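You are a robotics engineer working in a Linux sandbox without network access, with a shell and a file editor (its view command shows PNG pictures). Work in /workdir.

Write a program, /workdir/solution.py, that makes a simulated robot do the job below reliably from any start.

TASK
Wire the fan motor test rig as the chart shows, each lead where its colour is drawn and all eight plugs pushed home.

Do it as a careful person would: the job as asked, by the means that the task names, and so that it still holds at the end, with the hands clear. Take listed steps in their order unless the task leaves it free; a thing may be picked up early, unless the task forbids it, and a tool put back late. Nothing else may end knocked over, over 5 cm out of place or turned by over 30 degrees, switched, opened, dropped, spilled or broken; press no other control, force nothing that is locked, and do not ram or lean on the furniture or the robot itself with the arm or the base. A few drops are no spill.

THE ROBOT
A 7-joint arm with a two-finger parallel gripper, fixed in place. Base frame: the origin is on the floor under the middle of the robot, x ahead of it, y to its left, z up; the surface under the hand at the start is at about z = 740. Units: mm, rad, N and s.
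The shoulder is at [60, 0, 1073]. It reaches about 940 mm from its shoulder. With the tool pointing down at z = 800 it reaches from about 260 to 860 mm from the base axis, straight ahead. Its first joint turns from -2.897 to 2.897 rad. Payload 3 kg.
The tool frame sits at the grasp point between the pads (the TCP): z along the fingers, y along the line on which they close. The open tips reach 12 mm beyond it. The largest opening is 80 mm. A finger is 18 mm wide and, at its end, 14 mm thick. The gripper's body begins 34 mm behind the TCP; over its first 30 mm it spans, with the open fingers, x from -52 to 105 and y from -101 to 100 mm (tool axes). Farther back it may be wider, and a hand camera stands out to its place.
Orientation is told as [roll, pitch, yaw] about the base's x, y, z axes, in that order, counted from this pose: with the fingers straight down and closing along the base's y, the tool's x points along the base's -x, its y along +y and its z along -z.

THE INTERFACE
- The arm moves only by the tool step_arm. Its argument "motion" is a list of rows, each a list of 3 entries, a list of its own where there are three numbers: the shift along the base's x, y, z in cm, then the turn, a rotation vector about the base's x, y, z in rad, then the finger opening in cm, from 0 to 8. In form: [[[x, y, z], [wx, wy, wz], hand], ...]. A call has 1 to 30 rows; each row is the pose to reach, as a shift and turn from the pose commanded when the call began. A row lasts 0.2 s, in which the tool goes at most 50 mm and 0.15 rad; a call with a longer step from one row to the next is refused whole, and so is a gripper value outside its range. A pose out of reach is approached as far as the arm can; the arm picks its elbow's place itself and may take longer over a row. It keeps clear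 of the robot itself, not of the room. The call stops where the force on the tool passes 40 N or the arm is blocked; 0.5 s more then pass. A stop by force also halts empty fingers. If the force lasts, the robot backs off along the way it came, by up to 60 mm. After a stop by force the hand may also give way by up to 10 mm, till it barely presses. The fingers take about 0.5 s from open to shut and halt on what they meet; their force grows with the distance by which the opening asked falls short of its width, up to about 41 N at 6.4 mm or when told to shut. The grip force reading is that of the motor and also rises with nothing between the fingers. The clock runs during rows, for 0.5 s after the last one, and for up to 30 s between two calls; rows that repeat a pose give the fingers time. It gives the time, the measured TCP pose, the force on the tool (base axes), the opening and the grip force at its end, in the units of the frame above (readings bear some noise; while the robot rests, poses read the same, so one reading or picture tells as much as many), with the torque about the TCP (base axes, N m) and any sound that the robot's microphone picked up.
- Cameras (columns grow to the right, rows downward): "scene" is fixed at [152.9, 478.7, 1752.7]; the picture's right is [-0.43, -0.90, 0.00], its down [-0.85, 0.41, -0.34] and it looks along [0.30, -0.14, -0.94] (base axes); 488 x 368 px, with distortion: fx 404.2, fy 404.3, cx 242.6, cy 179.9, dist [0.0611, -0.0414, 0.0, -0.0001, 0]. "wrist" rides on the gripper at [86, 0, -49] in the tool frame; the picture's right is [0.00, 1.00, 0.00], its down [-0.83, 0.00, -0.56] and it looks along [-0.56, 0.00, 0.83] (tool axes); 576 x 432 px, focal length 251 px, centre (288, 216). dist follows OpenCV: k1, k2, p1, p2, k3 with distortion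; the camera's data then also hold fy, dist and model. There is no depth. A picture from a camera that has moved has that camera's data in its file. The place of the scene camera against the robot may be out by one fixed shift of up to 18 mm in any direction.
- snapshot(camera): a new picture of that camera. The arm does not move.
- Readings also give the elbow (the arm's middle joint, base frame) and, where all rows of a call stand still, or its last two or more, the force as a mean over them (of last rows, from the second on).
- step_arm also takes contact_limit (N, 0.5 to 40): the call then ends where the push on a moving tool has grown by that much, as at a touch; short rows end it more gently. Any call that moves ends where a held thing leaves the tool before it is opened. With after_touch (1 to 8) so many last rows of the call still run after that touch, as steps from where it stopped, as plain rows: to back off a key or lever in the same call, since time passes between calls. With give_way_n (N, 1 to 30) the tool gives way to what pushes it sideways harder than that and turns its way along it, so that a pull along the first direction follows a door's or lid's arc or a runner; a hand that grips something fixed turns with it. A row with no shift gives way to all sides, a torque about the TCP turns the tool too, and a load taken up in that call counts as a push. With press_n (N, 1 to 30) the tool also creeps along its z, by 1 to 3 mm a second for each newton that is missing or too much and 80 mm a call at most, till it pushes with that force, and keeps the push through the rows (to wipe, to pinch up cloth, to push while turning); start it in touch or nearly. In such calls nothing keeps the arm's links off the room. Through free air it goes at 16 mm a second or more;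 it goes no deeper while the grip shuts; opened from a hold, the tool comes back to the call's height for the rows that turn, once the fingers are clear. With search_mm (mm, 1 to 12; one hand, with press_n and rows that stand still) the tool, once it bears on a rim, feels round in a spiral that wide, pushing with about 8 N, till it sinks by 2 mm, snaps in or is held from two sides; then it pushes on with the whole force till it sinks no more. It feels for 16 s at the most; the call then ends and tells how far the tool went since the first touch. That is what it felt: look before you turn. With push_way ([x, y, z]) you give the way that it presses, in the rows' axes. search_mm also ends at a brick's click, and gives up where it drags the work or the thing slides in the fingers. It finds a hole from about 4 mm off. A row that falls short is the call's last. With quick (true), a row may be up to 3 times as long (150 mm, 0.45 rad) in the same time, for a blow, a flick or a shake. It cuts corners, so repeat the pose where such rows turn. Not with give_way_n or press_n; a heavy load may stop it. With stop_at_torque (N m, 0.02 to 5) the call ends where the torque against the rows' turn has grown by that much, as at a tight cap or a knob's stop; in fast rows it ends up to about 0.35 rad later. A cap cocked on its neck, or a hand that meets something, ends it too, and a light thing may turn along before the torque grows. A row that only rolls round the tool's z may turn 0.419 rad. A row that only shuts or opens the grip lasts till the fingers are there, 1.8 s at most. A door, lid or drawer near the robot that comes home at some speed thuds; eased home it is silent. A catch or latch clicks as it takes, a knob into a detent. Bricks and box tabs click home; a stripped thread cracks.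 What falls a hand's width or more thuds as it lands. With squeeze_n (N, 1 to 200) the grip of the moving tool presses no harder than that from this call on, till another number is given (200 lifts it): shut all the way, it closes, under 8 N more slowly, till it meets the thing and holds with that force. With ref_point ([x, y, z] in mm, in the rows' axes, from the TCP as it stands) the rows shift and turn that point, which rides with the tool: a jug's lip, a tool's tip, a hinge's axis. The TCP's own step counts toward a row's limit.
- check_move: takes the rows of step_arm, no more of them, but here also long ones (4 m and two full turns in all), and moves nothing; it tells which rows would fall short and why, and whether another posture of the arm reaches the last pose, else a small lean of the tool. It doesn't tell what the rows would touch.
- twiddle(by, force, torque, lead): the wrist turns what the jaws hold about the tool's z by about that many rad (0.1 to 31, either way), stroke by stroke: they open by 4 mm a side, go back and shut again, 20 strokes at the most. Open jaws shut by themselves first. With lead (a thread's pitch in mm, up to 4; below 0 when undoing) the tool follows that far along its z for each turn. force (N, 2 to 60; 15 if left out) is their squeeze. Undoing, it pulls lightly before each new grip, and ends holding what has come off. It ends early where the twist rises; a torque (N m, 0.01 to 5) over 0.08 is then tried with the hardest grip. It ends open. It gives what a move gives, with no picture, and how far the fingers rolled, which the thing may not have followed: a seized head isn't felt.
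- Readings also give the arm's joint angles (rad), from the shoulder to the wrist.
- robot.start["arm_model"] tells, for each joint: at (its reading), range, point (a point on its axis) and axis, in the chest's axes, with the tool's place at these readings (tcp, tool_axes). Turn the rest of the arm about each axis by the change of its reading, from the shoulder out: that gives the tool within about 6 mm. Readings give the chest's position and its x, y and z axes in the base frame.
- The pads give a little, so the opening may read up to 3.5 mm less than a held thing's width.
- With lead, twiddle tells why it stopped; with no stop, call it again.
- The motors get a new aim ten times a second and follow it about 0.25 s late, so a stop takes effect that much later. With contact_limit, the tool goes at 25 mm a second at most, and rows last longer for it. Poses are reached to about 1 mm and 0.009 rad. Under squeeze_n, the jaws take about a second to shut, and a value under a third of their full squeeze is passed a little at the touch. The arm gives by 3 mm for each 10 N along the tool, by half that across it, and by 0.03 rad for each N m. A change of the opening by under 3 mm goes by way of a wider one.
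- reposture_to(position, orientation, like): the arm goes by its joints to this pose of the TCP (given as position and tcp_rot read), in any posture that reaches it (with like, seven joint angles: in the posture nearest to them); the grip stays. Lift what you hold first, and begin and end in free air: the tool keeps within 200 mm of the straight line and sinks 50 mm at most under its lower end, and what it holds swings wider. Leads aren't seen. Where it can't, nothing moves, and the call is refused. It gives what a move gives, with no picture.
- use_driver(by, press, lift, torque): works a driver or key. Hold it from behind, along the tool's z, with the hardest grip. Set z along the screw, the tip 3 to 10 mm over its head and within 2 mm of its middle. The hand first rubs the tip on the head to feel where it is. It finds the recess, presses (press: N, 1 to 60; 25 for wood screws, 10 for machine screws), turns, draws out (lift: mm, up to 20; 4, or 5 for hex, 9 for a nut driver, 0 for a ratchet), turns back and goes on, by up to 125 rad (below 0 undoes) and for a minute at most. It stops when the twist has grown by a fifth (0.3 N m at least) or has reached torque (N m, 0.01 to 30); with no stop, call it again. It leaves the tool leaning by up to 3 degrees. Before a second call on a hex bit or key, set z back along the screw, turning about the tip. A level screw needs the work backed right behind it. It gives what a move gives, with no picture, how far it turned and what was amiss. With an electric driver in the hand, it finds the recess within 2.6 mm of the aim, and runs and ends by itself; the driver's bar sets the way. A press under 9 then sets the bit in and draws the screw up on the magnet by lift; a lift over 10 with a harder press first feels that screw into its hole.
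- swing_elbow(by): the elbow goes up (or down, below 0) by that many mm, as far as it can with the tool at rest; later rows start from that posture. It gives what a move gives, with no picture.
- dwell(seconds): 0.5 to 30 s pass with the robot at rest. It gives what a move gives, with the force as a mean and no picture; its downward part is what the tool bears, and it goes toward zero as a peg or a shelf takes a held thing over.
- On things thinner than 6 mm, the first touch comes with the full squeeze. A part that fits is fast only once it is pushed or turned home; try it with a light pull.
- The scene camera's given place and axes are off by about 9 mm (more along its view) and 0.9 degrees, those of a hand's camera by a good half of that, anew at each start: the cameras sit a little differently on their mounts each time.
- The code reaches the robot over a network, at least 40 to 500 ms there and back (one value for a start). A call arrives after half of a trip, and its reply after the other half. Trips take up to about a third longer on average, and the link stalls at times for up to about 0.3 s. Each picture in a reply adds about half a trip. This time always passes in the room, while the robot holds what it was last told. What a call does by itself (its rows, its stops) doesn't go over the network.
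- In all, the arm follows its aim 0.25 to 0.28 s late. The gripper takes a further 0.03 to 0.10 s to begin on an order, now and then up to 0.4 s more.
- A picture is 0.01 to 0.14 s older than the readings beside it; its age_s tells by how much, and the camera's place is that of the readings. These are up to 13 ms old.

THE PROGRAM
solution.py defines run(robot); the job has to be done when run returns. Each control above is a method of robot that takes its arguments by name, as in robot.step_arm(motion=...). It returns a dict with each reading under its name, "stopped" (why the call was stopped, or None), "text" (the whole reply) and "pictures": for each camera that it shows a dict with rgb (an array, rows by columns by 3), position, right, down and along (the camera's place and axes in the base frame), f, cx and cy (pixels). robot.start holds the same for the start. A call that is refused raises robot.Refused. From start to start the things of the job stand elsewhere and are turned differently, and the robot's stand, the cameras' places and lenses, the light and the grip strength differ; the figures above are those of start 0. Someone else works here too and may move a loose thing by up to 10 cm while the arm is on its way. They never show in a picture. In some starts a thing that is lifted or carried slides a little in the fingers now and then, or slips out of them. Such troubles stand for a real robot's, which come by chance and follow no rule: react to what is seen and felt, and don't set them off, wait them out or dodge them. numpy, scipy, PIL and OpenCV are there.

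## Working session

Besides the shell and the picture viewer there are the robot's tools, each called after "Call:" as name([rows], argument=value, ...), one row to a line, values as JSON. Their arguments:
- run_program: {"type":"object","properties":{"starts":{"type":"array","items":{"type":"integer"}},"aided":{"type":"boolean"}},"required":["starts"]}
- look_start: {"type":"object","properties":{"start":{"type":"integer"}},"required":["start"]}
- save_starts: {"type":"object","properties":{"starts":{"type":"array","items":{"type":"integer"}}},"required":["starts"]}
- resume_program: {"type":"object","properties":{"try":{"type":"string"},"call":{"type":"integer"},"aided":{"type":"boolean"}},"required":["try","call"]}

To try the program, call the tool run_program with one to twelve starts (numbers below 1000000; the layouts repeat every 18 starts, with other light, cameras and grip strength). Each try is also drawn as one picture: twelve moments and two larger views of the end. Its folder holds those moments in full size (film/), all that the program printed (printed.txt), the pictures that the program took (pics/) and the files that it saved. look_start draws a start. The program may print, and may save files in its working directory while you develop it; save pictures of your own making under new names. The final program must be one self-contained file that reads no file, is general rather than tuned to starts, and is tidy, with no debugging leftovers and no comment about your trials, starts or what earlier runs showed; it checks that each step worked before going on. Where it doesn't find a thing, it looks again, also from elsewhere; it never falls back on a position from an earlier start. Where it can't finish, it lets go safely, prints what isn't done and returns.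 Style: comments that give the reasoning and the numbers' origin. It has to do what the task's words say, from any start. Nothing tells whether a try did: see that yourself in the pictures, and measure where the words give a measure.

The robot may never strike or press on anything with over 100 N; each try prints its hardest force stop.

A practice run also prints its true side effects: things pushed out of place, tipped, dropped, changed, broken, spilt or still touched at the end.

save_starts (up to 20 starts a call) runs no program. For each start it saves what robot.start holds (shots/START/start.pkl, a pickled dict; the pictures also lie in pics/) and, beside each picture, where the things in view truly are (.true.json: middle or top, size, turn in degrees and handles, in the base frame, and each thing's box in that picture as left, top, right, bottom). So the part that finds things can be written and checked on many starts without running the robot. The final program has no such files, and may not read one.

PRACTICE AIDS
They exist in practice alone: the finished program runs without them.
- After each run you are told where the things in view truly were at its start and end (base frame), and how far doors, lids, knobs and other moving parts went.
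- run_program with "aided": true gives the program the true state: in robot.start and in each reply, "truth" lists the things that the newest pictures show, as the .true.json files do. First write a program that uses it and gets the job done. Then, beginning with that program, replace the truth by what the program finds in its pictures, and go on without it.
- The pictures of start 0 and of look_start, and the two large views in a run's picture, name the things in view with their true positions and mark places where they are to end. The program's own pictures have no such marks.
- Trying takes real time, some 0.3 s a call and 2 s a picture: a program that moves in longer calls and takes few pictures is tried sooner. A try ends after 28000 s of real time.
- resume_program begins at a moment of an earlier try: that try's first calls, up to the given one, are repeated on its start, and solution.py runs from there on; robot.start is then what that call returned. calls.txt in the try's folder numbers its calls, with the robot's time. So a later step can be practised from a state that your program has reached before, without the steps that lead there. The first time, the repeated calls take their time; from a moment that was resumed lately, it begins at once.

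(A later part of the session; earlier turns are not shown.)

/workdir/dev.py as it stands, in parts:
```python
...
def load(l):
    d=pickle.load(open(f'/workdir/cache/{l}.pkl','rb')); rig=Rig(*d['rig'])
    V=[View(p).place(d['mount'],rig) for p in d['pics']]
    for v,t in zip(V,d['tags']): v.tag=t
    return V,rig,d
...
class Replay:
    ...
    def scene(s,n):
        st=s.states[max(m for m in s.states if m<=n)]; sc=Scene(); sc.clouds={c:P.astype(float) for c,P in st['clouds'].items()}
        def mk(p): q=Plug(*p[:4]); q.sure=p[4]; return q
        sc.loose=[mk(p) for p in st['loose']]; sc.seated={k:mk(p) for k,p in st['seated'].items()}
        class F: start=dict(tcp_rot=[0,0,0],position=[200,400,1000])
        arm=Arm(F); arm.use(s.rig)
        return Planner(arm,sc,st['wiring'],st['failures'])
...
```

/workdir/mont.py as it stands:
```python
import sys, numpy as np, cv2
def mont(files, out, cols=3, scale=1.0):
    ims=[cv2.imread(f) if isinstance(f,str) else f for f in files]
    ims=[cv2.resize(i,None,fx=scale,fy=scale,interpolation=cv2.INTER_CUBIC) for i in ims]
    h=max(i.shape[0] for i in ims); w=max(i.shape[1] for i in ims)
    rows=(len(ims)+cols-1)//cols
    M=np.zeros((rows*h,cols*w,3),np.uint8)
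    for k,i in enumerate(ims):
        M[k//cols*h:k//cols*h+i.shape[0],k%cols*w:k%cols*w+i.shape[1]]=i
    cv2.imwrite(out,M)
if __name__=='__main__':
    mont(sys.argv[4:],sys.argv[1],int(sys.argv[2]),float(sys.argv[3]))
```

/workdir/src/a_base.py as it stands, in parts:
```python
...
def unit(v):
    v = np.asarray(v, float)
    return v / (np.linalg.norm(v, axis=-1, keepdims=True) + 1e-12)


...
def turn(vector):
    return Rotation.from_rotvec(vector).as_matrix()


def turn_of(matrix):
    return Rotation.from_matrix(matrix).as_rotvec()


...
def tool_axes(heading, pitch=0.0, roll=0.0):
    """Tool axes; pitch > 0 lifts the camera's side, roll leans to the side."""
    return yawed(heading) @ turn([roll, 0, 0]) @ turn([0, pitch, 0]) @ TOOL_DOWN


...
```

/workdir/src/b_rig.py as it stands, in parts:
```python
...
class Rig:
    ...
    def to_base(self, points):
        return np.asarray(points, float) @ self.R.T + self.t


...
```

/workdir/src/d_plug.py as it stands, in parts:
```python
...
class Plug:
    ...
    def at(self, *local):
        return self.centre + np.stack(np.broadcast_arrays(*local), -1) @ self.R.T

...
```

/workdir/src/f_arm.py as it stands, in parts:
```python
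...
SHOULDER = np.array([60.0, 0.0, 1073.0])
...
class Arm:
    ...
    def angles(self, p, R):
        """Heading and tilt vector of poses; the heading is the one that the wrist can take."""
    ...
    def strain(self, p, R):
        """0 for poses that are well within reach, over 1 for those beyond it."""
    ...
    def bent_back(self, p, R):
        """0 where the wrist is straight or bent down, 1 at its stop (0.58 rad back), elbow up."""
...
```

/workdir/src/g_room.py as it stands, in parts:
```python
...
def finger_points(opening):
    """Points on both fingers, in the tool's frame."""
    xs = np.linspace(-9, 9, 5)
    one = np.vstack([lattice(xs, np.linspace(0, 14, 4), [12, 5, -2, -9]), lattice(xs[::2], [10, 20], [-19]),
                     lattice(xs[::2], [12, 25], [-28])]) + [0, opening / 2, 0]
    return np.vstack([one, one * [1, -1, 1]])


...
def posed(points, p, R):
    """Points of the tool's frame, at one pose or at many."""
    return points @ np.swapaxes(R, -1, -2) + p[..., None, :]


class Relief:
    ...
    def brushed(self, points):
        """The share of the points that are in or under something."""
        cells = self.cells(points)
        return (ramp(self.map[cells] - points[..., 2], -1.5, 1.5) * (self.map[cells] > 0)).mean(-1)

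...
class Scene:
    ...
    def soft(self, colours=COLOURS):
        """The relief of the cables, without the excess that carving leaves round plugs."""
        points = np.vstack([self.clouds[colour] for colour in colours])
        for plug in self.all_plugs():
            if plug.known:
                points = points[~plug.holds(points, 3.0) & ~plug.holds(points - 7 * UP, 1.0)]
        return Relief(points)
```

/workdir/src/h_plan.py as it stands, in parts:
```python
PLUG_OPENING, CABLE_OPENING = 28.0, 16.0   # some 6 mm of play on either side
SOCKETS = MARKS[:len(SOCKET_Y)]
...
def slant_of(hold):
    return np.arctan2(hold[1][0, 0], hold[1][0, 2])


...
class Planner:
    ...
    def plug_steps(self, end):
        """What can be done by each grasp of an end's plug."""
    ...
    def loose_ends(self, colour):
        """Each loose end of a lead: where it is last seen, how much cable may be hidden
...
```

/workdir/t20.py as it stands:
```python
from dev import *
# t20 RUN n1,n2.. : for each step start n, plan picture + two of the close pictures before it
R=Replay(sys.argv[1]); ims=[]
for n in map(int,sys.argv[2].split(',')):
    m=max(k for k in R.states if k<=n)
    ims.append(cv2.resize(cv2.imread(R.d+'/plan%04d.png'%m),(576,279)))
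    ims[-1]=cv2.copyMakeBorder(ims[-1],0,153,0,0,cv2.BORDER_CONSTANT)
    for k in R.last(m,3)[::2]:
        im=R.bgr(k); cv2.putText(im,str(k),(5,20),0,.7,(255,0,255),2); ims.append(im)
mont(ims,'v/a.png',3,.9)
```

```bash
cd /workdir; cat src/d_plug.py src/e_cable.py
```

```text
# A plug, measured in close pictures: a square body with the pin at one end. Its frame
# has the origin in the body's middle, x towards the pin and y towards the side
# where the cable leaves.
HALF = np.array([17.0, 7.0, 7.0])
EDGE_RADIUS = 1.5
PIN_LENGTH, PIN_RADIUS = 18.0, 2.0
SLEEVE_X, SLEEVE_LENGTH = 6.0, 9.0         # the cable's stiff sleeve


class Plug:
    def __init__(self, colour, centre, R, quality=1.0):
        self.colour, self.centre, self.R = colour, np.asarray(centre, float), R
        self.quality = quality             # the share of its outline that the pictures bear out
        self.sure = 0.0                    # how clearly they tell the pin's end from the tail

    def at(self, *local):
        return self.centre + np.stack(np.broadcast_arrays(*local), -1) @ self.R.T

    @property
    def known(self):
        return self.quality > 0.45

    @property
    def axis(self):
        return self.R[:, 0]

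    @property
    def tip(self):
        return self.at(HALF[0] + PIN_LENGTH, 0, 0)

    @property
    def outlet(self):
        """Where the cable leaves, and which way."""
        return self.at(SLEEVE_X, HALF[1], 0), self.R[:, 1]

    def in_hole(self):
        """Whether the pin is in a socket or in a hole of the rail."""
        off = MARKS - self.tip
        return self.axis[2] < -0.9 and ((np.hypot(off[:, 0], off[:, 1]) < 5) & (off[:, 2] > 5)).any()

    def sunk(self):
        """How deep the body or the pin would be in a fixed thing, were this pose right."""
        spine = self.at(np.linspace(-12, 12, 4), 0, 0)
        body = (ground(spine) - spine[:, 2]).max() + 5
        pin = self.at(HALF[0] + 0.7 * PIN_LENGTH, 0, 0)
        return max(body, 0 if self.in_hole() else ground(pin) - pin[2])

    def holds(self, points, rim):
        return (np.abs((points - self.centre) @ self.R) < HALF + rim).all(-1)


def sample(image, pixels, border=0):
    """Values of an image at pixels (any shape, then column and row)."""
    flat = pixels.reshape(-1, pixels.shape[-2], 2).astype("f4")
    out = cv2.remap(image, flat, None, cv2.INTER_LINEAR, borderValue=(border,) * 4)
    return out.reshape(pixels.shape[:-1] + image.shape[2:])


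def body_edges():
    """Points on the twelve edges of the body, with the normals of the two faces at each."""
    rows, eye, core = [], np.eye(3), HALF - EDGE_RADIUS
    for along, count in enumerate((8, 3, 3)):
        i, j = (along + 1) % 3, (along + 2) % 3
        for a, b in ((1, 1), (1, -1), (-1, 1), (-1, -1)):
            rows += [(core * (a * eye[i] + b * eye[j] + s * eye[along]), a * eye[i], b * eye[j])
                     for s in (np.arange(count) + 0.5) / count * 2 - 1]
    return np.array(rows).transpose(1, 0, 2)


EDGES = body_edges()
CORNERS = np.array(list(product((-1, 1), repeat=3))) * (HALF - EDGE_RADIUS)


def outline(plug, eye):
    """Points on the body's outline as seen from the eye, and their outward directions."""
    points, one, two = plug.at(*EDGES[0].T), EDGES[1] @ plug.R.T, EDGES[2] @ plug.R.T
    rays = points - eye
    rim = (rays * one).sum(1) * (rays * two).sum(1) < 0
    out = unit(np.cross(np.cross(one, two), rays))
    out *= np.sign((out * (one + two)).sum(1))[:, None]
    return (points + EDGE_RADIUS * out)[rim], out[rim]


def in_sight(view, points):
    pixels = view.project(points)
    inside = ((pixels > 4) & (pixels < np.array(view.size) - 5)).all(-1) & (view.depth(points) > 20)
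    cols, rows = np.where(inside[..., None], pixels, 0).astype(int).T
    return inside & ~view.hand[rows, cols].T & (view.floor[rows, cols].T < points[..., 2] + 1)


def find_steps(view, tint, points, out, reach):
    """Along each outward line, where the tint falls off (mm), and how plainly (0..1)."""
    along = np.arange(-reach - 1.5, reach + 1.6, 0.25)
    line = sample(tint, view.project(points[:, None] + along[:, None] * out[:, None]))
    fall = -ndimage.gaussian_filter1d(line, 2.0, axis=1, order=1)
    drop = line[:, :-12] - line[:, 12:]
    best = np.argmax(fall[:, 6:-6] * np.maximum(drop, 0) * np.exp(-0.5 * (along[6:-6] / reach) ** 2), 1) + 6
    k = np.arange(len(points))
    a, b, c = fall[k, best - 1], fall[k, best], fall[k, best + 1]
    shift = np.clip(0.5 * (a - c) / np.minimum(a - 2 * b + c, -1e-6), -1, 1)
    return along[best] + 0.25 * shift, ramp(drop[k, best - 6], 0.1, 0.4)


def fit_plug(plug, views, belief=np.zeros((6, 6))):
    """Move the plug until its outline lies on the colour's edges in all views.

    belief is the inverse covariance of the first pose (shift, then 10 times the turn)."""
    tints = [np.ascontiguousarray(view.tint[..., COLOURS.index(plug.colour)]) for view in views]
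    first = plug
    for reach in (5.0, 4.0, 4.0, 3.0, 3.0, 2.0, 2.0, 2.0):
        rows = []
        for view, tint in zip(views, tints):
            points, out = outline(plug, view.t)
            seen = in_sight(view, points)
            if seen.sum() > 3:
                points, out = points[seen], out[seen]
                miss, plain = find_steps(view, tint, points, out, reach)
                # Blur makes the tint spread by about a third of a pixel.
                pixel = view.depth(plug.centre) / view.K[0, 0]
                rows.append(np.column_stack([out, np.cross(points - plug.centre, out) / 10, miss - 0.3 * pixel,
                                             plain, np.full(len(out), 1 / (0.5 + pixel))]))
        if len(rows) < (1 if belief.any() else 2):
            return Plug(plug.colour, plug.centre, plug.R, 0.0)
        rows = np.concatenate(rows)
        J, (miss, plain, sharp) = rows[:, :6], rows[:, 6:].T
        back, step = np.r_[first.centre - plug.centre, 10 * turn_of(first.R @ plug.R.T)], np.zeros(6)
        # No corner can be below the table.
        corners = plug.at(*CORNERS.T)
        lift, depth = np.c_[np.tile(UP, (8, 1)), np.cross(corners - plug.centre, UP) / 10], EDGE_RADIUS - corners[:, 2]
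        for _ in range(3):
            weight = 4 * plain * sharp ** 2 / (1 + ((miss - J @ step) / (0.3 * reach)) ** 2)
            push = 15.0 * (depth > lift @ step)
            step = np.linalg.solve(J.T * weight @ J + lift.T * push @ lift + belief + 0.3 * np.eye(6),
                                   J.T @ (weight * miss) + lift.T @ (push * depth) + belief @ back)
        plug = Plug(plug.colour, plug.centre + step[:3], turn(step[3:] / 10) @ plug.R)
    plug.quality = np.average(plain * np.exp(-0.5 * ((miss - J @ step) * sharp / 0.6) ** 2), weights=sharp)
    return plug


def votes_for(views, colour, points):
    """The mean vote at each point, over the views that see it."""
    seen = np.array([in_sight(view, points) for view in views])
    votes = np.array([sample(view.votes, view.project(points))[..., COLOURS.index(colour)] for view in views])
    return (votes * seen).sum(0) / np.maximum(seen.sum(0), 1)


def pin_shows(plug, views):
    """How much brighter or darker than the ground beside it the pin's place looks."""
    contrast = []
    spine = plug.at(HALF[0] + np.arange(5.0, PIN_LENGTH - 1), 0, 0)
    for view in views:
        across = np.cross(plug.axis, unit(plug.centre - view.t))
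        if in_sight(view, spine).all() and np.linalg.norm(across) > 0.6:
            grid = spine[:, None] + np.array([-4.5, -1.2, 0, 1.2, 4.5])[:, None] * unit(across)
            light = np.log(sample(view.rgb, view.project(grid)).mean(-1) + 8.0)
            beyond = light[:, 1:4] - np.clip(light[:, 1:4], *np.sort(light[:, [0, 4]], 1).T[..., None])
            tinted = sample(view.tint, view.project(spine))[:, :3].max(1) > 0.3
            contrast.append(np.median(np.abs(beyond).max(1) * ~tinted))
    return np.mean(contrast) if contrast else 0.0


def orient(plug, views):
    """Tell the pin's end and the cable's side, which the bare body doesn't show."""
    scores = []
    for flip in (0, np.pi):
        R = plug.R @ turn([0, flip, 0])
        trial = Plug(plug.colour, plug.centre, R)
        # A pin that is seen speaks for this end; one in the air or in the table, against.
        pin = 3 * min(pin_shows(trial, views), 0.3) - 1.5 * ramp(R[2, 0], 0.4, 0.8) - 2 * (trial.sunk() > 2)
        for quarter in range(4):
            trial = Plug(plug.colour, plug.centre, R @ turn([quarter * np.pi / 2, 0, 0]), plug.quality)
            # The sleeve is there, and the same place nearer the tail is bare.
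            sleeve, bare = votes_for(views, plug.colour, trial.at(
                np.array([[SLEEVE_X], [-SLEEVE_X]]), HALF[1] + np.arange(4.0, SLEEVE_LENGTH + 4), 0)).mean(1)
            scores.append((sleeve - 0.5 * bare + pin, flip, trial))
    score, flip, best = max(scores, key=lambda s: s[0])
    best.sure = score - max(s[0] for s in scores if s[1] != flip)
    return best


def settled(plug):
    """A plug that is within the fit's error of resting on the ground lies flat on it."""
    floor = ground(plug.centre)
    if plug.centre[2] - floor < HALF[2] + 1.3 and abs(plug.axis[2]) < 0.25:
        side = plug.R[:, 1 + np.argmax(np.abs(plug.R[2, 1:]))]
        side = side * np.sign(side[2])
        plug.R = turn(unit(np.cross(side, UP)) * np.arccos(min(side[2], 1))) @ plug.R
        plug.centre[2] = floor + HALF[2]
    return plug


def spread_directions(count):
    """Directions spread evenly over the upper half of a sphere."""
    z, angle = (np.arange(count) + 0.5) / count, np.arange(count) * np.pi * (3 - np.sqrt(5))
    return np.column_stack([np.sqrt(1 - z * z) * np.cos(angle), np.sqrt(1 - z * z) * np.sin(angle), z])


def frame_along(axis):
    side = unit(np.cross(UP if abs(axis[2]) < 0.9 else [1, 0, 0], axis))
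    return np.column_stack([axis, side, np.cross(axis, side)])


def find_plugs(colour, points, views):
    """Plugs among the carved points of one colour, the best first."""
    if len(points) < 100:
        return []
    low = points.min(0) - 16 * CELL
    cells = np.round((points - low) / CELL).astype(int)
    grid = np.zeros(cells.max(0) + 17, "f4")
    grid[tuple(cells.T)] = 1
    grid = ndimage.uniform_filter(grid, 5)          # about the cube that fits into a body
    thick = grid[tuple(cells.T)]
    frames = [frame_along(axis) for axis in spread_directions(120)]
    spines = np.array([R[:, 0] for R in frames])[:, None] * np.linspace(-13, 13, 7)[:, None]
    seeds = points[(thick > 0.5) & (cells % 2 == 0).all(1)]
    if not len(seeds):
        return []
    filled = grid[tuple(np.round((seeds[:, None, None] + spines - low) / CELL).astype(int).T)].mean(0).T
    # The carved hull is too full above a plug, so of two equal places the lower wins.
    filled -= 0.002 * seeds[:, 2:]
    plugs = []
    for _ in range(10):
        seed, way = np.unravel_index(np.argmax(filled), filled.shape)
        if filled[seed, way] < 0.4:
            break
        close = sorted(views, key=lambda view: np.linalg.norm(view.t - seeds[seed]))
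        close = [view for view in close if in_sight(view, seeds[[seed]])[0]][:7]
        starts = [Plug(colour, seeds[seed], frames[way] @ turn([roll, 0, 0])) for roll in (0, np.pi / 4)]
        if seeds[seed, 2] < 2 * HALF[2] + 2 and frames[way][2, 0] < 0.7:
            starts.append(Plug(colour, [*seeds[seed, :2], HALF[2]], frame_along(unit(frames[way][:, 0] * [1, 1, 0]))))
        plug = max((fit_plug(start, close) for start in starts), key=lambda p: p.quality)
        plugs.append((plug, close))
        alike = np.abs(spines[:, -1] @ frames[way][:, 0]) > 13 * np.cos(0.6)
        filled[np.ix_(np.linalg.norm(seeds - seeds[seed], axis=1) < 9, alike)] = 0
        if plug.quality > 0.5:
            filled[plug.holds(seeds, 4.0)] = 0
    kept = []
    for plug, close in sorted(plugs, key=lambda p: -p[0].quality):
        spine = plug.at(np.linspace(-13, 13, 7), 0, 0)
        if plug.quality > 0.2 and not any(other.holds(spine, 2.0).any() for other in kept):
            plug = orient(plug, close)
            solid = votes_for(close, colour, plug.at(np.linspace(-13, 13, 7)[None], 0, 0)).mean()
            if plug.sunk() < 2 and solid > 0.3:
                kept.append(settled(plug))
    return kept[:2]
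LEAD_LENGTH = 430.0                        # between the sleeves, traced in pictures


def piece_worth(start, first, end, last):
    """How well a piece of cable fits that leaves along one direction and arrives along another.

    Up to 10 mm count as seen, the rest as a gap. A bend of 10 mm radius, the sharpest
    that the leads take, cancels the gain; heights are less sure, so they count half."""
    length = np.linalg.norm(end - start, axis=-1)
    a, b = ((x * [1, 1, 0.5]) for x in (unit(end - start) - first, last - unit(end - start)))
    bending = 250 * ((a + b) ** 2 + 2 * (a - b) ** 2).sum(-1) / (length + 10)
    return np.minimum(length, 10) - 0.35 * np.maximum(length - 10, 0) - bending


class Cable:
    """The middle line of one lead's carved points, as beads with their directions."""

    def __init__(self, points, plugs):
        for plug in plugs:
            points = points[~plug.holds(points, 3.0)]
        tree, rows = cKDTree(points), [np.zeros(7)]
        for seed in points[np.unique(np.floor(points / 4.0), axis=0, return_index=True)[1]]:
            for _ in range(2):
                near = points[tree.query_ball_point(seed, 9.0)]
                spread, axes = np.linalg.eigh(np.cov(near.T, bias=True))
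                way, offset = axes[:, 2], near.mean(0) - seed
                seed = seed + offset - way * (offset @ way)
            if len(near) >= 6 and spread[2] > 6:
                rows.append([*seed, *way, np.sqrt(max(spread[0] + spread[1], 0))])
        rows = np.array(rows)[1:]
        rows = rows[np.unique(np.floor(rows[:, :3] / 4.0), axis=0, return_index=True)[1]]
        self.apart = np.linalg.norm(rows[:, None, :3] - rows[:, :3], axis=-1)
        # Specks that are shorter than a finger is wide are noise.
        _, part = csgraph.connected_components(self.apart < 8)
        keep = np.isin(part, [k for k in np.unique(part) if self.apart[np.ix_(part == k, part == k)].max() > 18])
        rows, self.apart, self.part = rows[keep], self.apart[np.ix_(keep, keep)], part[keep]
        self.beads, self.ways, self.girth = rows[:, :3], rows[:, 3:6], rows[:, 6]

    def trace(self, start, goal=None):
        """Follow the cable from a (point, direction), straight on through its own crossings.

        A beam search for the smooth path that explains most beads. Gives the distance along
        it for each bead (infinite off the path), its last (point, direction) and its length."""
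        count = len(self.beads)
        at, way = np.vstack([self.beads] * 2), np.vstack([self.ways, -self.ways])
        apart = np.tile(self.apart, (2, 2))
        worth = np.where((apart > 6) & (apart < 100), piece_worth(at[:, None], way[:, None], at, way), -np.inf)
        finish = np.zeros(2 * count) if goal is None else np.maximum(piece_worth(at, way, goal[0], -goal[1]), -50)
        scores, lengths = piece_worth(*start, at, way), np.linalg.norm(at - start[0], axis=1)
        paths, used, best = np.arange(2 * count)[:, None], apart < 6, (-np.inf, [])
        while True:
            beam = np.argsort(-scores)[:40]
            beam = beam[(scores[beam] > -60) & (lengths[beam] < LEAD_LENGTH + 30)]
            if not len(beam):
                break
            scores, lengths, paths, used = scores[beam], lengths[beam], paths[beam], used[beam]
            total = scores + finish[paths[:, -1]]
            if total.max() > best[0]:
                best = (total.max(), paths[np.argmax(total)])
            onward = np.where(used, -np.inf, scores[:, None] + worth[paths[:, -1]])
            parent, node = onward.argmax(0), np.arange(2 * count)
            scores, lengths = onward[parent, node], lengths[parent] + apart[paths[parent, -1], node]
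            paths, used = np.column_stack([paths[parent], node]), used[parent] | (apart < 6)
        path = best[1]
        if not len(path):
            return np.full(count, np.inf), start, 0.0
        along = np.cumsum(np.linalg.norm(np.diff(np.vstack([start[0], at[path]]), axis=0), axis=1))
        off = apart[path, :count]
        return np.where(off.min(0) < 6, along[off.argmin(0)], np.inf), (at[path[-1]], way[path[-1]]), along[-1]

    def one_end(self):
        """An end of what is seen, as (point, direction into the cable), traced from the longest piece."""
        core = np.flatnonzero(self.part == np.argmax(np.bincount(self.part)))
        k = core[np.argmin(self.girth[core])]
        _, (point, way), _ = self.trace((self.beads[k], self.ways[k]))
        return point, -way

    def crowded(self, along):
        """For each bead, whether another strand would come between the fingers with it."""
        on = np.isfinite(along)
        off = self.beads[:, None] - self.beads[on]
        near = (np.hypot(off[..., 0], off[..., 1]) < 14) & (off[..., 2] < 12)
        return (near & (np.abs(along[:, None] - along[on]) > 50)).any(1)
```

```bash
cd /workdir; python lg.py 014 0 3 fetch
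```

```text
0 34 OK | fetch red c2.9 at[-107 340 29] h74 t0 hang82(hid0) end[-43 378 7] pz30.6 spot[-175 320] ; w2.6; set_down [-175 253.6 30] w 2.6
0 184 FAIL | fetch yellow c3.6 at[-88 83 25] h33 t0 hang75(hid0) end[-51 131 7] pz34.9 spot[-175 20] ; X[0,0,1]; w0.0
0 222 FAIL | fetch yellow c3.9 at[-132 70 21] h169 t0 hang120(hid0) end[-51 131 7] pz23.1 spot[-175 20] ; w2.7; X[-1,5,-2]; set_down [-161.6 30.9 205] w 2.7
0 264 OK | fetch yellow c2.7 at[-144 39 53] h33 t0 hang71(hid0) end[-109 42 25] pz54.7 spot[-175 20] ; w2.1; set_down [-175 77.2 30] w 2.1
0 306 OK | fetch yellow c2.9 at[-178 52 59] h46 t0 hang96(hid0) end[-134 67 23] pz60.9 spot[-175 20] ; w2.5; set_down [-175 97.6 30] w 2.5
3 230 OK | fetch red c3.0 at[-182 352 5] h64 t0 hang62(hid0) end[-160 327 7] pz12.9 spot[-175 240] ; w2.6; set_down [-175 190.3 30] w 2.5
3 268 OK | fetch red c3.1 at[-173 203 4] h61 t0 hang60(hid0) end[-132 201 7] pz12.9 spot[-175 200] ; w2.2; set_down [-175 151.3 30] w 2.2
3 306 OK | fetch red c3.6 at[-185 150 3] h66 t0 hang67(hid0) end[-137 163 7] pz12.9 spot[-175 200] ; w2.4; set_down [-175 146.4 30] w 2.4
```

```bash
cd /workdir; python t20.py 014_3 230,268,306; cp v/a.png v/b.png;  python t20.py 014_0 264,306; cat t22.py
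```

```text
from dev import *
for d in sorted(glob.glob(f'/workdir/runs/{sys.argv[1]}_*')):
    R=Replay(d); n=sorted(R.states)[int(sys.argv[2])]; pl=R.scene(n); pl.arm.p,pl.arm.R=np.array([-200,0,150.]),tool_axes(0)
    t=time.time(); o=[]
    for c in COLOURS:
        if pl.free_sockets(c):
            for e in pl.loose_ends(c):
                s=pl.step_for(e)
                o.append('%s:%s'%(c[:3],s and '%s%.1f'%(s.kind[0],s.cost)+('a%d'%round(np.degrees(slant_of(s.hold))) if s.kind!='fetch' else 'h%d'%s.hang)))
                if s and s.kind=='connect': b=pl.berths(s,14.); o[-1]+='[b%.1f]'%b[0].cost if b else '[NONE]'
    print(d[-7:],' '.join(o),'%.1fs'%(time.time()-t))
```

View /workdir/v/b.png

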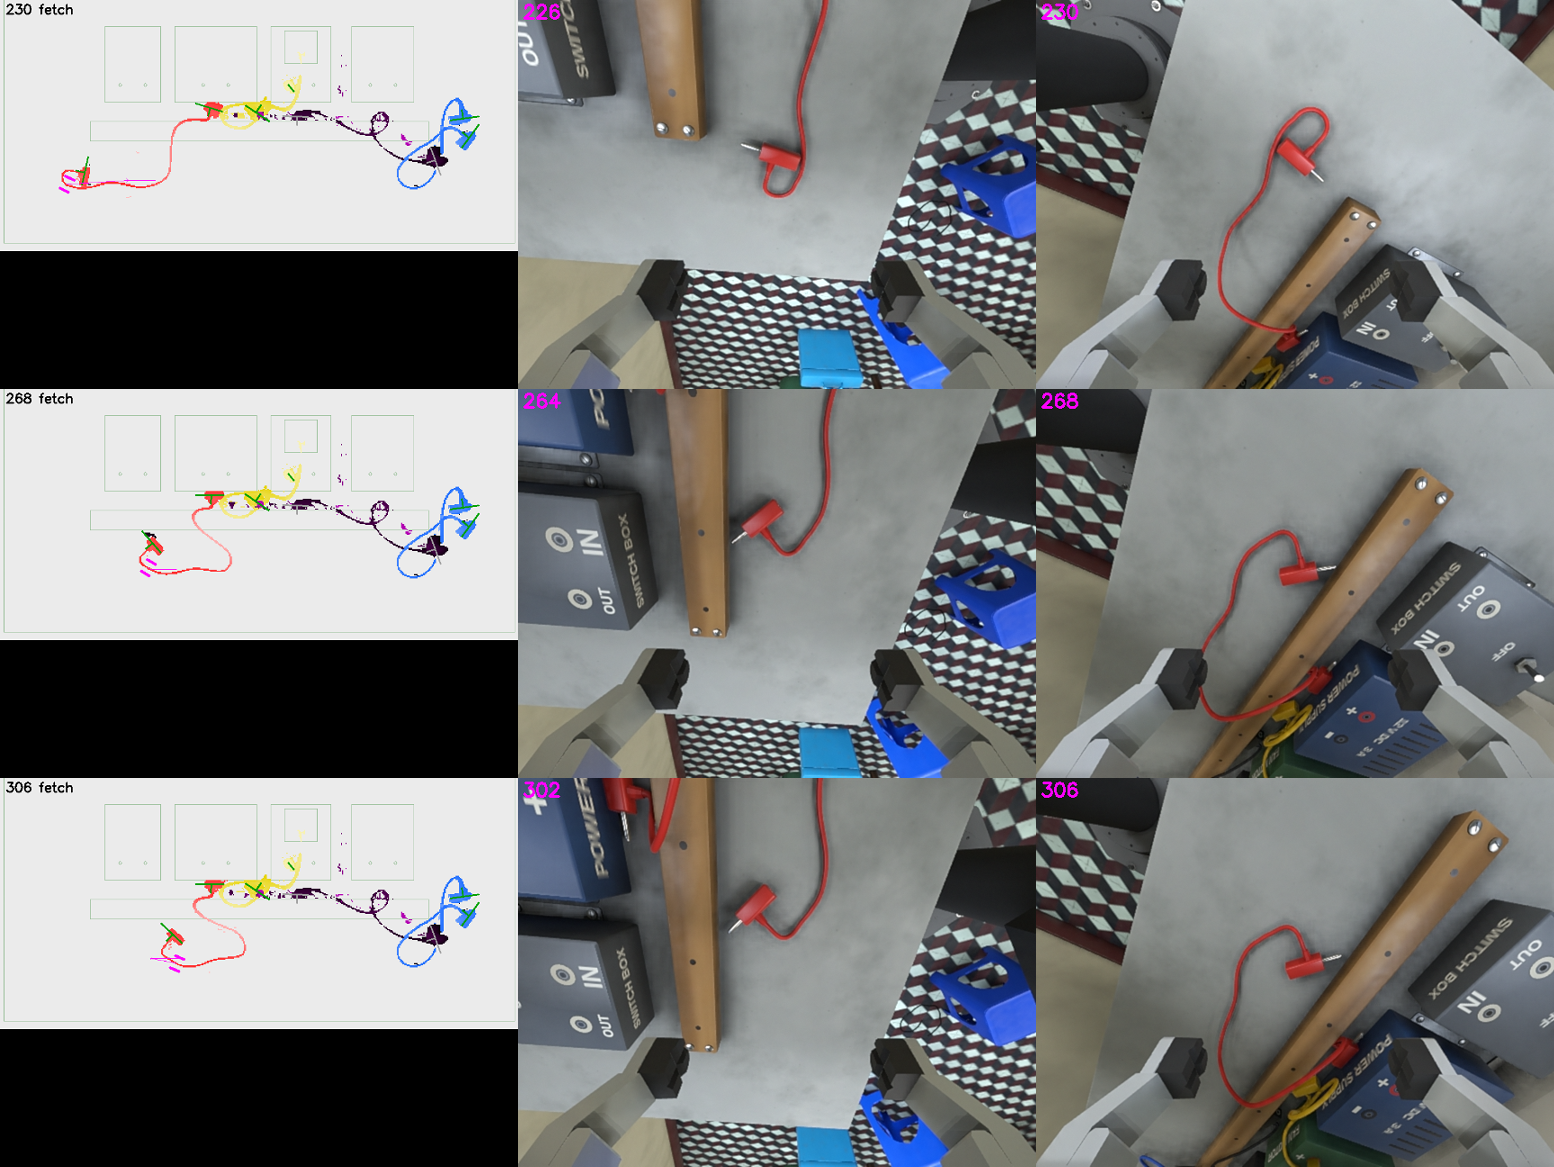

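```bash
cd /workdir; cat > t23.py <<'E'
from dev import *
R=Replay(sys.argv[1]); 
for n in map(int,sys.argv[2].split(',')):
    pl=R.scene(n); pl.arm.p,pl.arm.R=np.array([-200,0,150.]),tool_axes(0)
    for e in pl.loose_ends(sys.argv[3]):
        p=e.plug
        print(n,'end',e.at.round(),p and ('q%.2f s%.1f'%(p.quality,p.sure),p.axis,p.R[:,1]))
        if p:
            for s in sorted(pl.plug_steps(e),key=lambda s:s.cost)[:4]:
                h,t,off=pl.arm.angles(s.p,s.R)
                cab=sum(pl.soft.brushed(posed(finger_points(o),s.p,s.R)) for o in (0,PLUG_OPENING))
                print('    ',s.kind,'c%.2f grip%.2f a%d h%d off%d cab%.2f strain%.2f bent%.2f'%(s.cost,s.grip,round(np.degrees(slant_of(s.hold))),np.degrees(h),np.degrees(off),cab,pl.arm.strain(s.p,s.R),pl.arm.bent_back(s.p,s.R)),s.hold[0])
E
python t23.py 014_3 230,268,306 red; python t23.py 014_0 264,306 yellow; python lg.py 014 1 13 fetch
```

```text
230 end [-160.  327.    7.] ('q0.64 s1.7', array([ 0.98, -0.2 , -0.  ]), array([ 0.2 ,  0.98, -0.  ]))
     connect c3.08 grip1.94 a70 h168 off96 cab0.33 strain0.00 bent0.19 [-14.    0.    8.8]
     connect c3.10 grip1.96 a90 h168 off96 cab0.36 strain0.00 bent0.00 [-14.    0.    6.2]
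     connect c3.89 grip2.75 a110 h168 off96 cab0.28 strain0.00 bent0.00 [-14.    0.   10.2]
     turn_round c4.41 grip1.91 a-90 h-11 off-83 cab0.36 strain0.00 bent0.00 [-14.    0.    6.2]
230 end [-49.  91.   7.] ('q0.66 s1.6', array([ 0.28,  0.96, -0.  ]), array([-0.96,  0.28, -0.  ]))
268 end [-132.  201.    7.] ('q0.77 s1.7', array([ 0.75,  0.66, -0.  ]), array([-0.66,  0.75, -0.  ]))
     turn_round c3.56 grip1.06 a-90 h41 off-15 cab0.03 strain0.00 bent0.00 [-12.    0.    6.2]
     turn_round c3.89 grip1.39 a-70 h41 off-14 cab0.08 strain0.00 bent0.31 [-14.    0.    8.8]
268 end [-47.  88.   7.] ('q0.66 s1.8', array([0.01, 1.  , 0.  ]), array([-1.  ,  0.01, -0.  ]))
306 end [-137.  163.    7.] ('q0.76 s1.7', array([0.68, 0.74, 0.  ]), array([-0.74,  0.68,  0.  ]))
     turn_round c3.86 grip1.36 a-70 h47 off-4 cab0.08 strain0.00 bent0.24 [-14.    0.    8.8]
     turn_round c3.86 grip1.36 a-90 h47 off-4 cab0.14 strain0.00 bent0.00 [-10.    0.    6.2]
306 end [-47.  88.   7.] ('q0.71 s1.8', array([0.01, 1.  , 0.  ]), array([-1.  ,  0.01, -0.  ]))
264 end [-109.   42.   25.] ('q0.59 s1.3', array([-0.17,  0.06,  0.98]), array([ 0.94, -0.28,  0.18]))
306 end [-134.   67.   23.] ('q0.57 s1.9', array([0.01, 0.39, 0.92]), array([ 1.  ,  0.  , -0.01]))
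1 80 OK | fetch red c2.9 at[-250 233 8] h164 t0 hang57(hid0) end[-226 266 7] pz12.9 spot[-175 140] ; w3.0; set_down [-175 186.1 30] w 2.3
1 235 OK | fetch black c2.9 at[-77 -155 32] h-13 t0 hang84(hid31) end[-38 -183 22] pz34.9 spot[-175 -220] ; w2.5; set_down [-175 -152.1 30] w 2.5
1 273 OK | fetch black c2.7 at[-170 -156 37] h144 t0 hang42(hid0) end[-148 -178 14] pz38.6 spot[-175 -220] ; w2.9; set_down [-175 -186 30] w 2.9
1 311 OK | fetch black c2.7 at[-174 -194 33] h132 t0 hang46(hid0) end[-155 -220 14] pz34.8 spot[-175 -240] ; w2.7; set_down [-175 -202.9 30] w 2.7
13 229 OK | fetch yellow c3.1 at[-99 118 31] h-26 t0 hang59(hid0) end[-48 114 7] pz34.9 spot[-175 160] ; X[0,0,0]; w3.0; set_down [-175 112.1 30] w 3.0
13 265 OK | fetch yellow c2.7 at[-167 118 31] h160 t0 hang50(hid0) end[-121 123 9] pz33.1 spot[-175 160] ; w2.8; set_down [-175 119.4 30] w 2.8
13 302 OK | fetch yellow c2.7 at[-170 125 31] h165 t0 hang51(hid0) end[-126 129 7] pz33.0 spot[-175 160] ; w3.0; set_down [-175 118.4 30] w 3.0
```

View /workdir/v/a.png

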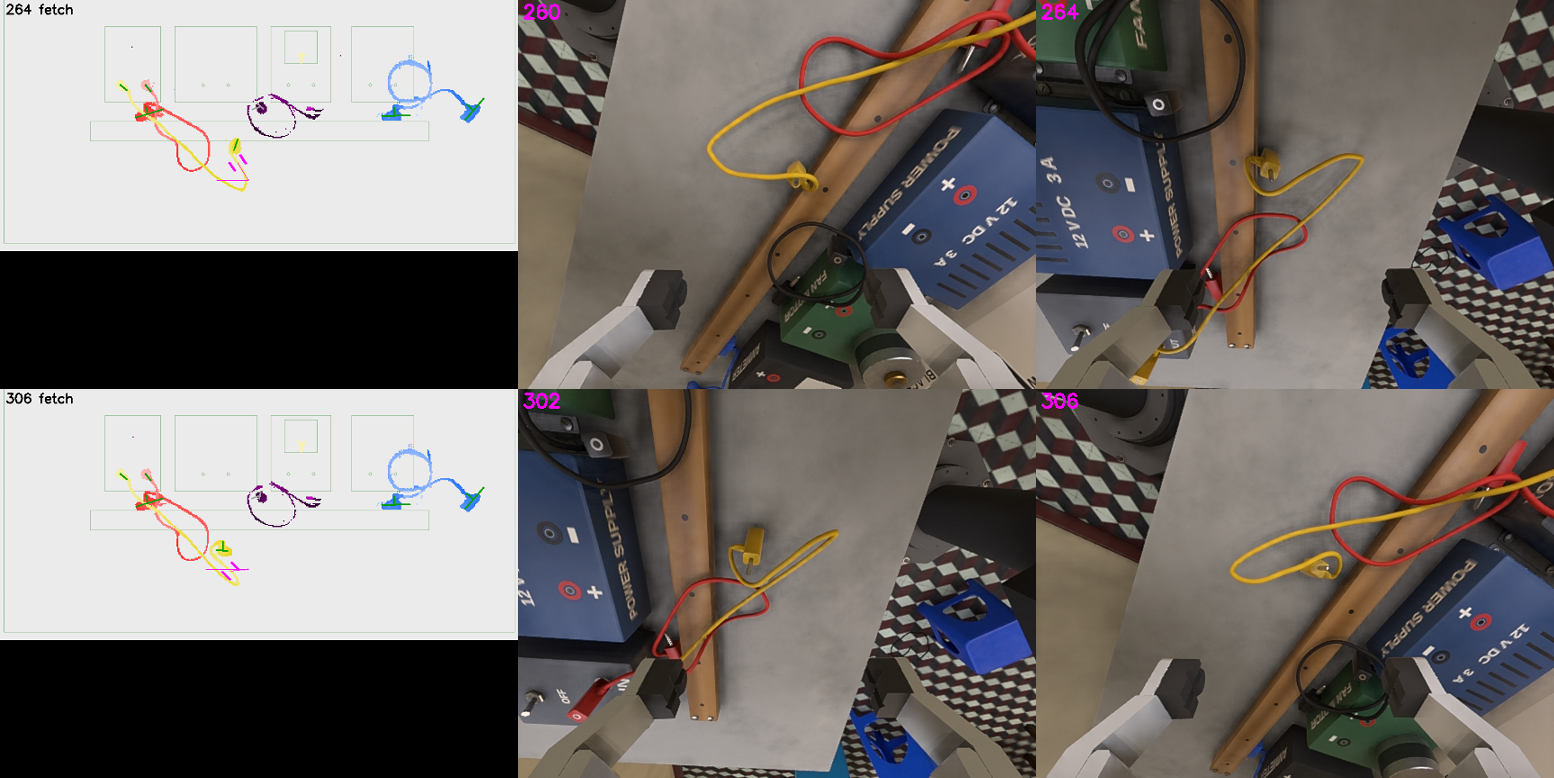

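```bash
cd /workdir
python - <<'E'
import pickle,numpy as np
s=pickle.load(open('shots/0/start.pkl','rb'))
print(s.keys()); m=s['arm_model']; print(m)
E
cat src/a_base.py | sed -n 1,50p; python - <<'E'
import pickle,numpy as np
np.set_printoptions(precision=0,suppress=True)
from dev import *
for l in range(18):
    try:
        d=pickle.load(open(f'cache/{l}.pkl','rb')); rig=Rig(*d['rig']); print(l,((SHOULDER-rig.t)@rig.R).round(),round(np.degrees(d['rig'][3])),end=' | ')
    except Exception as e: print(l,'-',end=' | ')
E
```

```text
dict_keys(['stopped', 'text', 'time', 'position', 'tcp_rot', 'force', 'torque', 'grip_width', 'finger_force', 'joint angles', 'elbow', 'chest position', 'chest axes', 'pictures', 'arm_model'])
{'at': [1.21684, -0.21031, 0.01484, 2.45446, 0.00384, 0.89727, 1.22924], 'range': [[-2.86234, 2.86234], [-1.72788, 1.72788], [-2.86234, 2.86234], [0.10472, 3.03687], [-2.86234, 2.86234], [-0.57596, 3.12414], [-3.64774, 2.07694]], 'point': [[60.0, 0.0, 0.0], [60.0, 0.0, 0.0], [37.1, -61.9, 309.0], [64.0, 14.2, 326.3], [181.6, 345.6, 151.3], [181.6, 345.6, 151.3], [211.1, 428.5, 44.3]], 'axis': [[0.0, 0.0, 1.0], [-0.938, 0.3466, 0.0], [-0.0723, -0.1958, 0.978], [-0.9429, 0.333, -0.0031], [0.2622, 0.7365, -0.6236], [-0.9421, 0.3353, 0.0], [0.0001, 0.0001, -1.0]], 'slides': [False, False, False, False, False, False, False], 'tcp': [211.1, 428.5, -55.7], 'tool_axes': [[-1.0, 0.0003, -0.0001], [0.0003, 1.0, 0.0001], [0.0001, 0.0001, -1.0]]}
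from itertools import product
from types import SimpleNamespace

import cv2
import numpy as np
from scipy import ndimage
from scipy.optimize import least_squares
from scipy.sparse import csgraph
from scipy.spatial import cKDTree
from scipy.spatial.transform import Rotation

UP = np.array([0.0, 0.0, 1.0])
TOOL_DOWN = np.diag([-1.0, 1.0, -1.0])     # the tool's axes at tcp_rot = 0
TABLE_Z = 740.0                            # from the task; refined with the rig


def unit(v):
    v = np.asarray(v, float)
    return v / (np.linalg.norm(v, axis=-1, keepdims=True) + 1e-12)


# The hand camera in the tool's frame, as the task gives it.
CAMERA_AT = np.array([86.0, 0.0, -49.0])
CAMERA_AXES = unit([[0, 1, 0], [-0.827, 0, -0.562], [-0.562, 0, 0.827]]).T


def turn(vector):
    return Rotation.from_rotvec(vector).as_matrix()


def turn_of(matrix):
    return Rotation.from_matrix(matrix).as_rotvec()


def yawed(angle):
    return turn([0.0, 0.0, angle])


def tool_axes(heading, pitch=0.0, roll=0.0):
    """Tool axes; pitch > 0 lifts the camera's side, roll leans to the side."""
    return yawed(heading) @ turn([roll, 0, 0]) @ turn([0, pitch, 0]) @ TOOL_DOWN


class View:
    """A picture with its camera's pose (columns of R: right, down, along)."""

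    def __init__(self, picture):
        self.rgb = np.ascontiguousarray(picture["rgb"][..., :3], np.uint8)
        axes = np.array([picture[k] for k in ("right", "down", "along")], float).T
        u, _, vt = np.linalg.svd(axes)
0 [-693.   34.  332.] 45 | 1 [-644.  -16.  332.] 45 | 2 [-644.   82.  332.] 45 | 3 [-643.   82.  332.] 45 | 4 [-746.  -18.  331.] 45 | 5 [-695.   33.  330.] 45 | 6 [-595.   31.  332.] 45 | 7 [-695.  -16.  332.] 45 | 8 [-645.  134.  332.] 45 | 9 [-644.  -18.  332.] 45 | 10 [-576.  175.  332.] 0 | 11 [-595.   32.  332.] 45 | 12 [-644.  135.  331.] 45 | 13 [-694.   83.  332.] 45 | 14 [-743.   33.  332.] 45 | 15 [-695.  -16.  331.] 45 | 16 [-743.   32.  332.] 45 | 17 [-594.   82.  332.] 45 | 
```

```bash
cd /workdir; cat > kin.py <<'E'
from dev import *
M=pickle.load(open('shots/0/start.pkl','rb'))['arm_model']
Q0,RANGE,PT,AX=(np.array(M[k]) for k in ('at','range','point','axis')); AX=unit(AX)
def fk(q):
    R=np.eye(3); t=np.zeros(3); P=[];A=[]
    for k in range(7):
        P.append(R@PT[k]+t); A.append(R@AX[k])
        S=turn(AX[k]*(q[k]-Q0[k])); t=R@(PT[k]-S@PT[k])+t; R=R@S
    return R@M['tcp']+t+[0,0,1073],R@np.array(M['tool_axes']).T,np.array(P)+[0,0,1073],np.array(A)
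def ik(p,R,q,fix=None,n=40):
    q=np.array(q,float)
    for _ in range(n):
        p0,R0,P,A=fk(q); J=np.vstack([np.cross(A,p0-P).T/300,A.T]); e=np.r_[(p-p0)/300,turn_of(R@R0.T)]
        if fix is not None: J[:,fix]=0
        d=J.T@np.linalg.solve(J@J.T+1e-4*np.eye(6),e); q+=d*min(1,.4/np.abs(d).max().clip(1e-9))
        if np.abs(e).max()<1e-4: return q
    return None
def margin(q): return np.minimum(q-RANGE[:,0],RANGE[:,1]-q)
if __name__=='__main__':
  for l in (10,6,1,4):
    d=pickle.load(open(f'cache/{l}.pkl','rb')); rig=Rig(*d['rig'])
    for s in (0,2,4,7):
        o=[]
        for lean in (48,60,70):
            R=rig.R@tool_axes(np.pi,np.radians(lean)); p=rig.to_base(SOCKETS[s]+[-6,0,29])
            b=np.arctan2(p[1],p[0]-60); best=None
            for q3 in (0,-.3,.3,-.6,.6):
              for q5,q6,q7 in ((0,-.3,-2.3),(2.6,.5,.5),(-2.6,.5,.5)):
                q=ik(p,R,[b,.3,q3,2.2,q5,q6,q7],2)
                if q is None: continue
                for k in (4,6): q[k]=(q[k]-RANGE[k].mean()+np.pi)%(2*np.pi)+RANGE[k].mean()-np.pi
                if margin(q).min()>0.03 and best is None: best=q
            o.append(str(best if best is None else best[2:].round(1)))
        print(l,s,' '.join(o))
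E
python kin.py
```

```text
10 0 [ 0.3  2.2 -2.7  0.4 -0.4] None None
10 2 [-0.3  2.2  2.8  0.4  0.4] None None
10 4 [0.  2.1 2.3 0.4 0.5] [0.  2.1 2.5 0.6 0.3] [0.  2.2 2.6 0.9 0.2]
10 7 [0.  1.8 1.7 0.5 0.9] [0.  1.8 2.  0.7 0.7] [0.  1.8 2.1 0.9 0.5]
6 0 [ 0.   2.  -2.3  0.3 -0.6] [ 0.   2.1 -2.5  0.6 -0.3] [ 0.   2.2 -2.6  0.9 -0.2]
6 2 [ 0.3  2.1 -2.7  0.3 -0.5] None None
6 4 [0.  2.1 2.8 0.3 0.2] None None
6 7 [0.  1.9 2.1 0.4 0.7] [0.  2.  2.4 0.6 0.4] [0.  2.1 2.4 0.9 0.3]
1 0 [ 0.   1.8 -2.1  0.3 -0.8] [ 0.   1.9 -2.4  0.5 -0.5] [ 0.   1.9 -2.5  0.8 -0.3]
1 2 [ 0.   1.9 -2.6  0.2 -0.4] [ 0.   2.  -2.8  0.5 -0.2] None
1 4 [-0.3  1.9  2.8  0.3  0.5] None None
1 7 [0.  1.8 2.2 0.3 0.7] [0.  1.9 2.5 0.5 0.4] [0.  2.  2.6 0.8 0.3]
4 0 [ 0.   0.8  2.2 -0.5  1.3] [ 0.   1.4 -2.2  0.4 -0.7] [ 0.   1.5 -2.4  0.6 -0.5]
4 2 [ 0.   1.7  0.6 -0.4 -3.5] [ 0.   1.6 -2.7  0.3 -0.3] None
4 4 [ 0.   1.8 -0.1 -0.4 -3.1] [-0.6  1.6  2.8  0.4  0.8] None
4 7 [ 0.   1.2 -1.7 -0.4 -1.8] [0.  1.5 2.3 0.4 0.6] [0.  1.6 2.6 0.6 0.4]
```

```bash
cd /workdir; python t23.py 014_13 265,302 yellow; python t23.py 014_1 273,311 black; python t20.py 014_1 273,311;  cp v/a.png v/b.png; python t20.py 014_13 265,302; python - <<'E'
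import cv2,numpy as np
a,b=cv2.imread('v/a.png'),cv2.imread('v/b.png')
w=a.shape[1]//3
cv2.imwrite('v/a.png',np.vstack([np.hstack([x[:x.shape[0]//2,w:],x[x.shape[0]//2:2*(x.shape[0]//2),w:]]) for x in (a,b)])[:, :][::1,::1])
im=cv2.imread('v/a.png'); cv2.imwrite('v/a.png',cv2.resize(im,None,fx=.75,fy=.75,interpolation=cv2.INTER_AREA))
E
```

```text
265 end [-121.  123.    9.] ('q0.76 s1.8', array([-0.11,  0.99, -0.01]), array([-0.99, -0.11,  0.07]))
302 end [-126.  129.    7.] ('q0.75 s2.2', array([-0.15,  0.99,  0.  ]), array([-0.99, -0.15, -0.  ]))
273 end [-148. -178.   14.] ('q0.50 s1.1', array([ 0.51,  0.86, -0.  ]), array([-0.,  0.,  1.]))
     connect c2.85 grip1.94 a90 h-120 off-145 cab0.15 strain0.69 bent0.00 [-14.    6.2  -0. ]
     connect c3.00 grip2.09 a70 h-120 off-145 cab0.15 strain0.69 bent0.00 [-14.    8.8  -0. ]
     connect c3.44 grip2.53 a110 h-120 off-145 cab0.16 strain0.69 bent0.00 [-14.    8.8  -0. ]
     turn_round c3.75 grip1.25 a-90 h59 off34 cab0.15 strain0.00 bent0.00 [-14.    6.2  -0. ]
273 end [-40. -22.  22.] None
311 end [-155. -220.   14.] ('q0.48 s1.4', array([ 0.64,  0.77, -0.  ]), array([ 0., -0.,  1.]))
     connect c2.92 grip2.28 a48 h-129 off-150 cab0.15 strain0.84 bent0.06 [-14.    8.8  -0. ]
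     connect c2.97 grip2.03 a90 h-129 off-150 cab0.19 strain0.86 bent0.00 [-10.    6.2  -0. ]
     connect c3.02 grip2.20 a55 h-129 off-150 cab0.16 strain0.85 bent0.00 [-12.    8.8  -0. ]
     connect c3.08 grip2.14 a70 h-129 off-150 cab0.15 strain0.85 bent0.00 [-12.    8.8  -0. ]
311 end [-58.  -4.  84.] None
```

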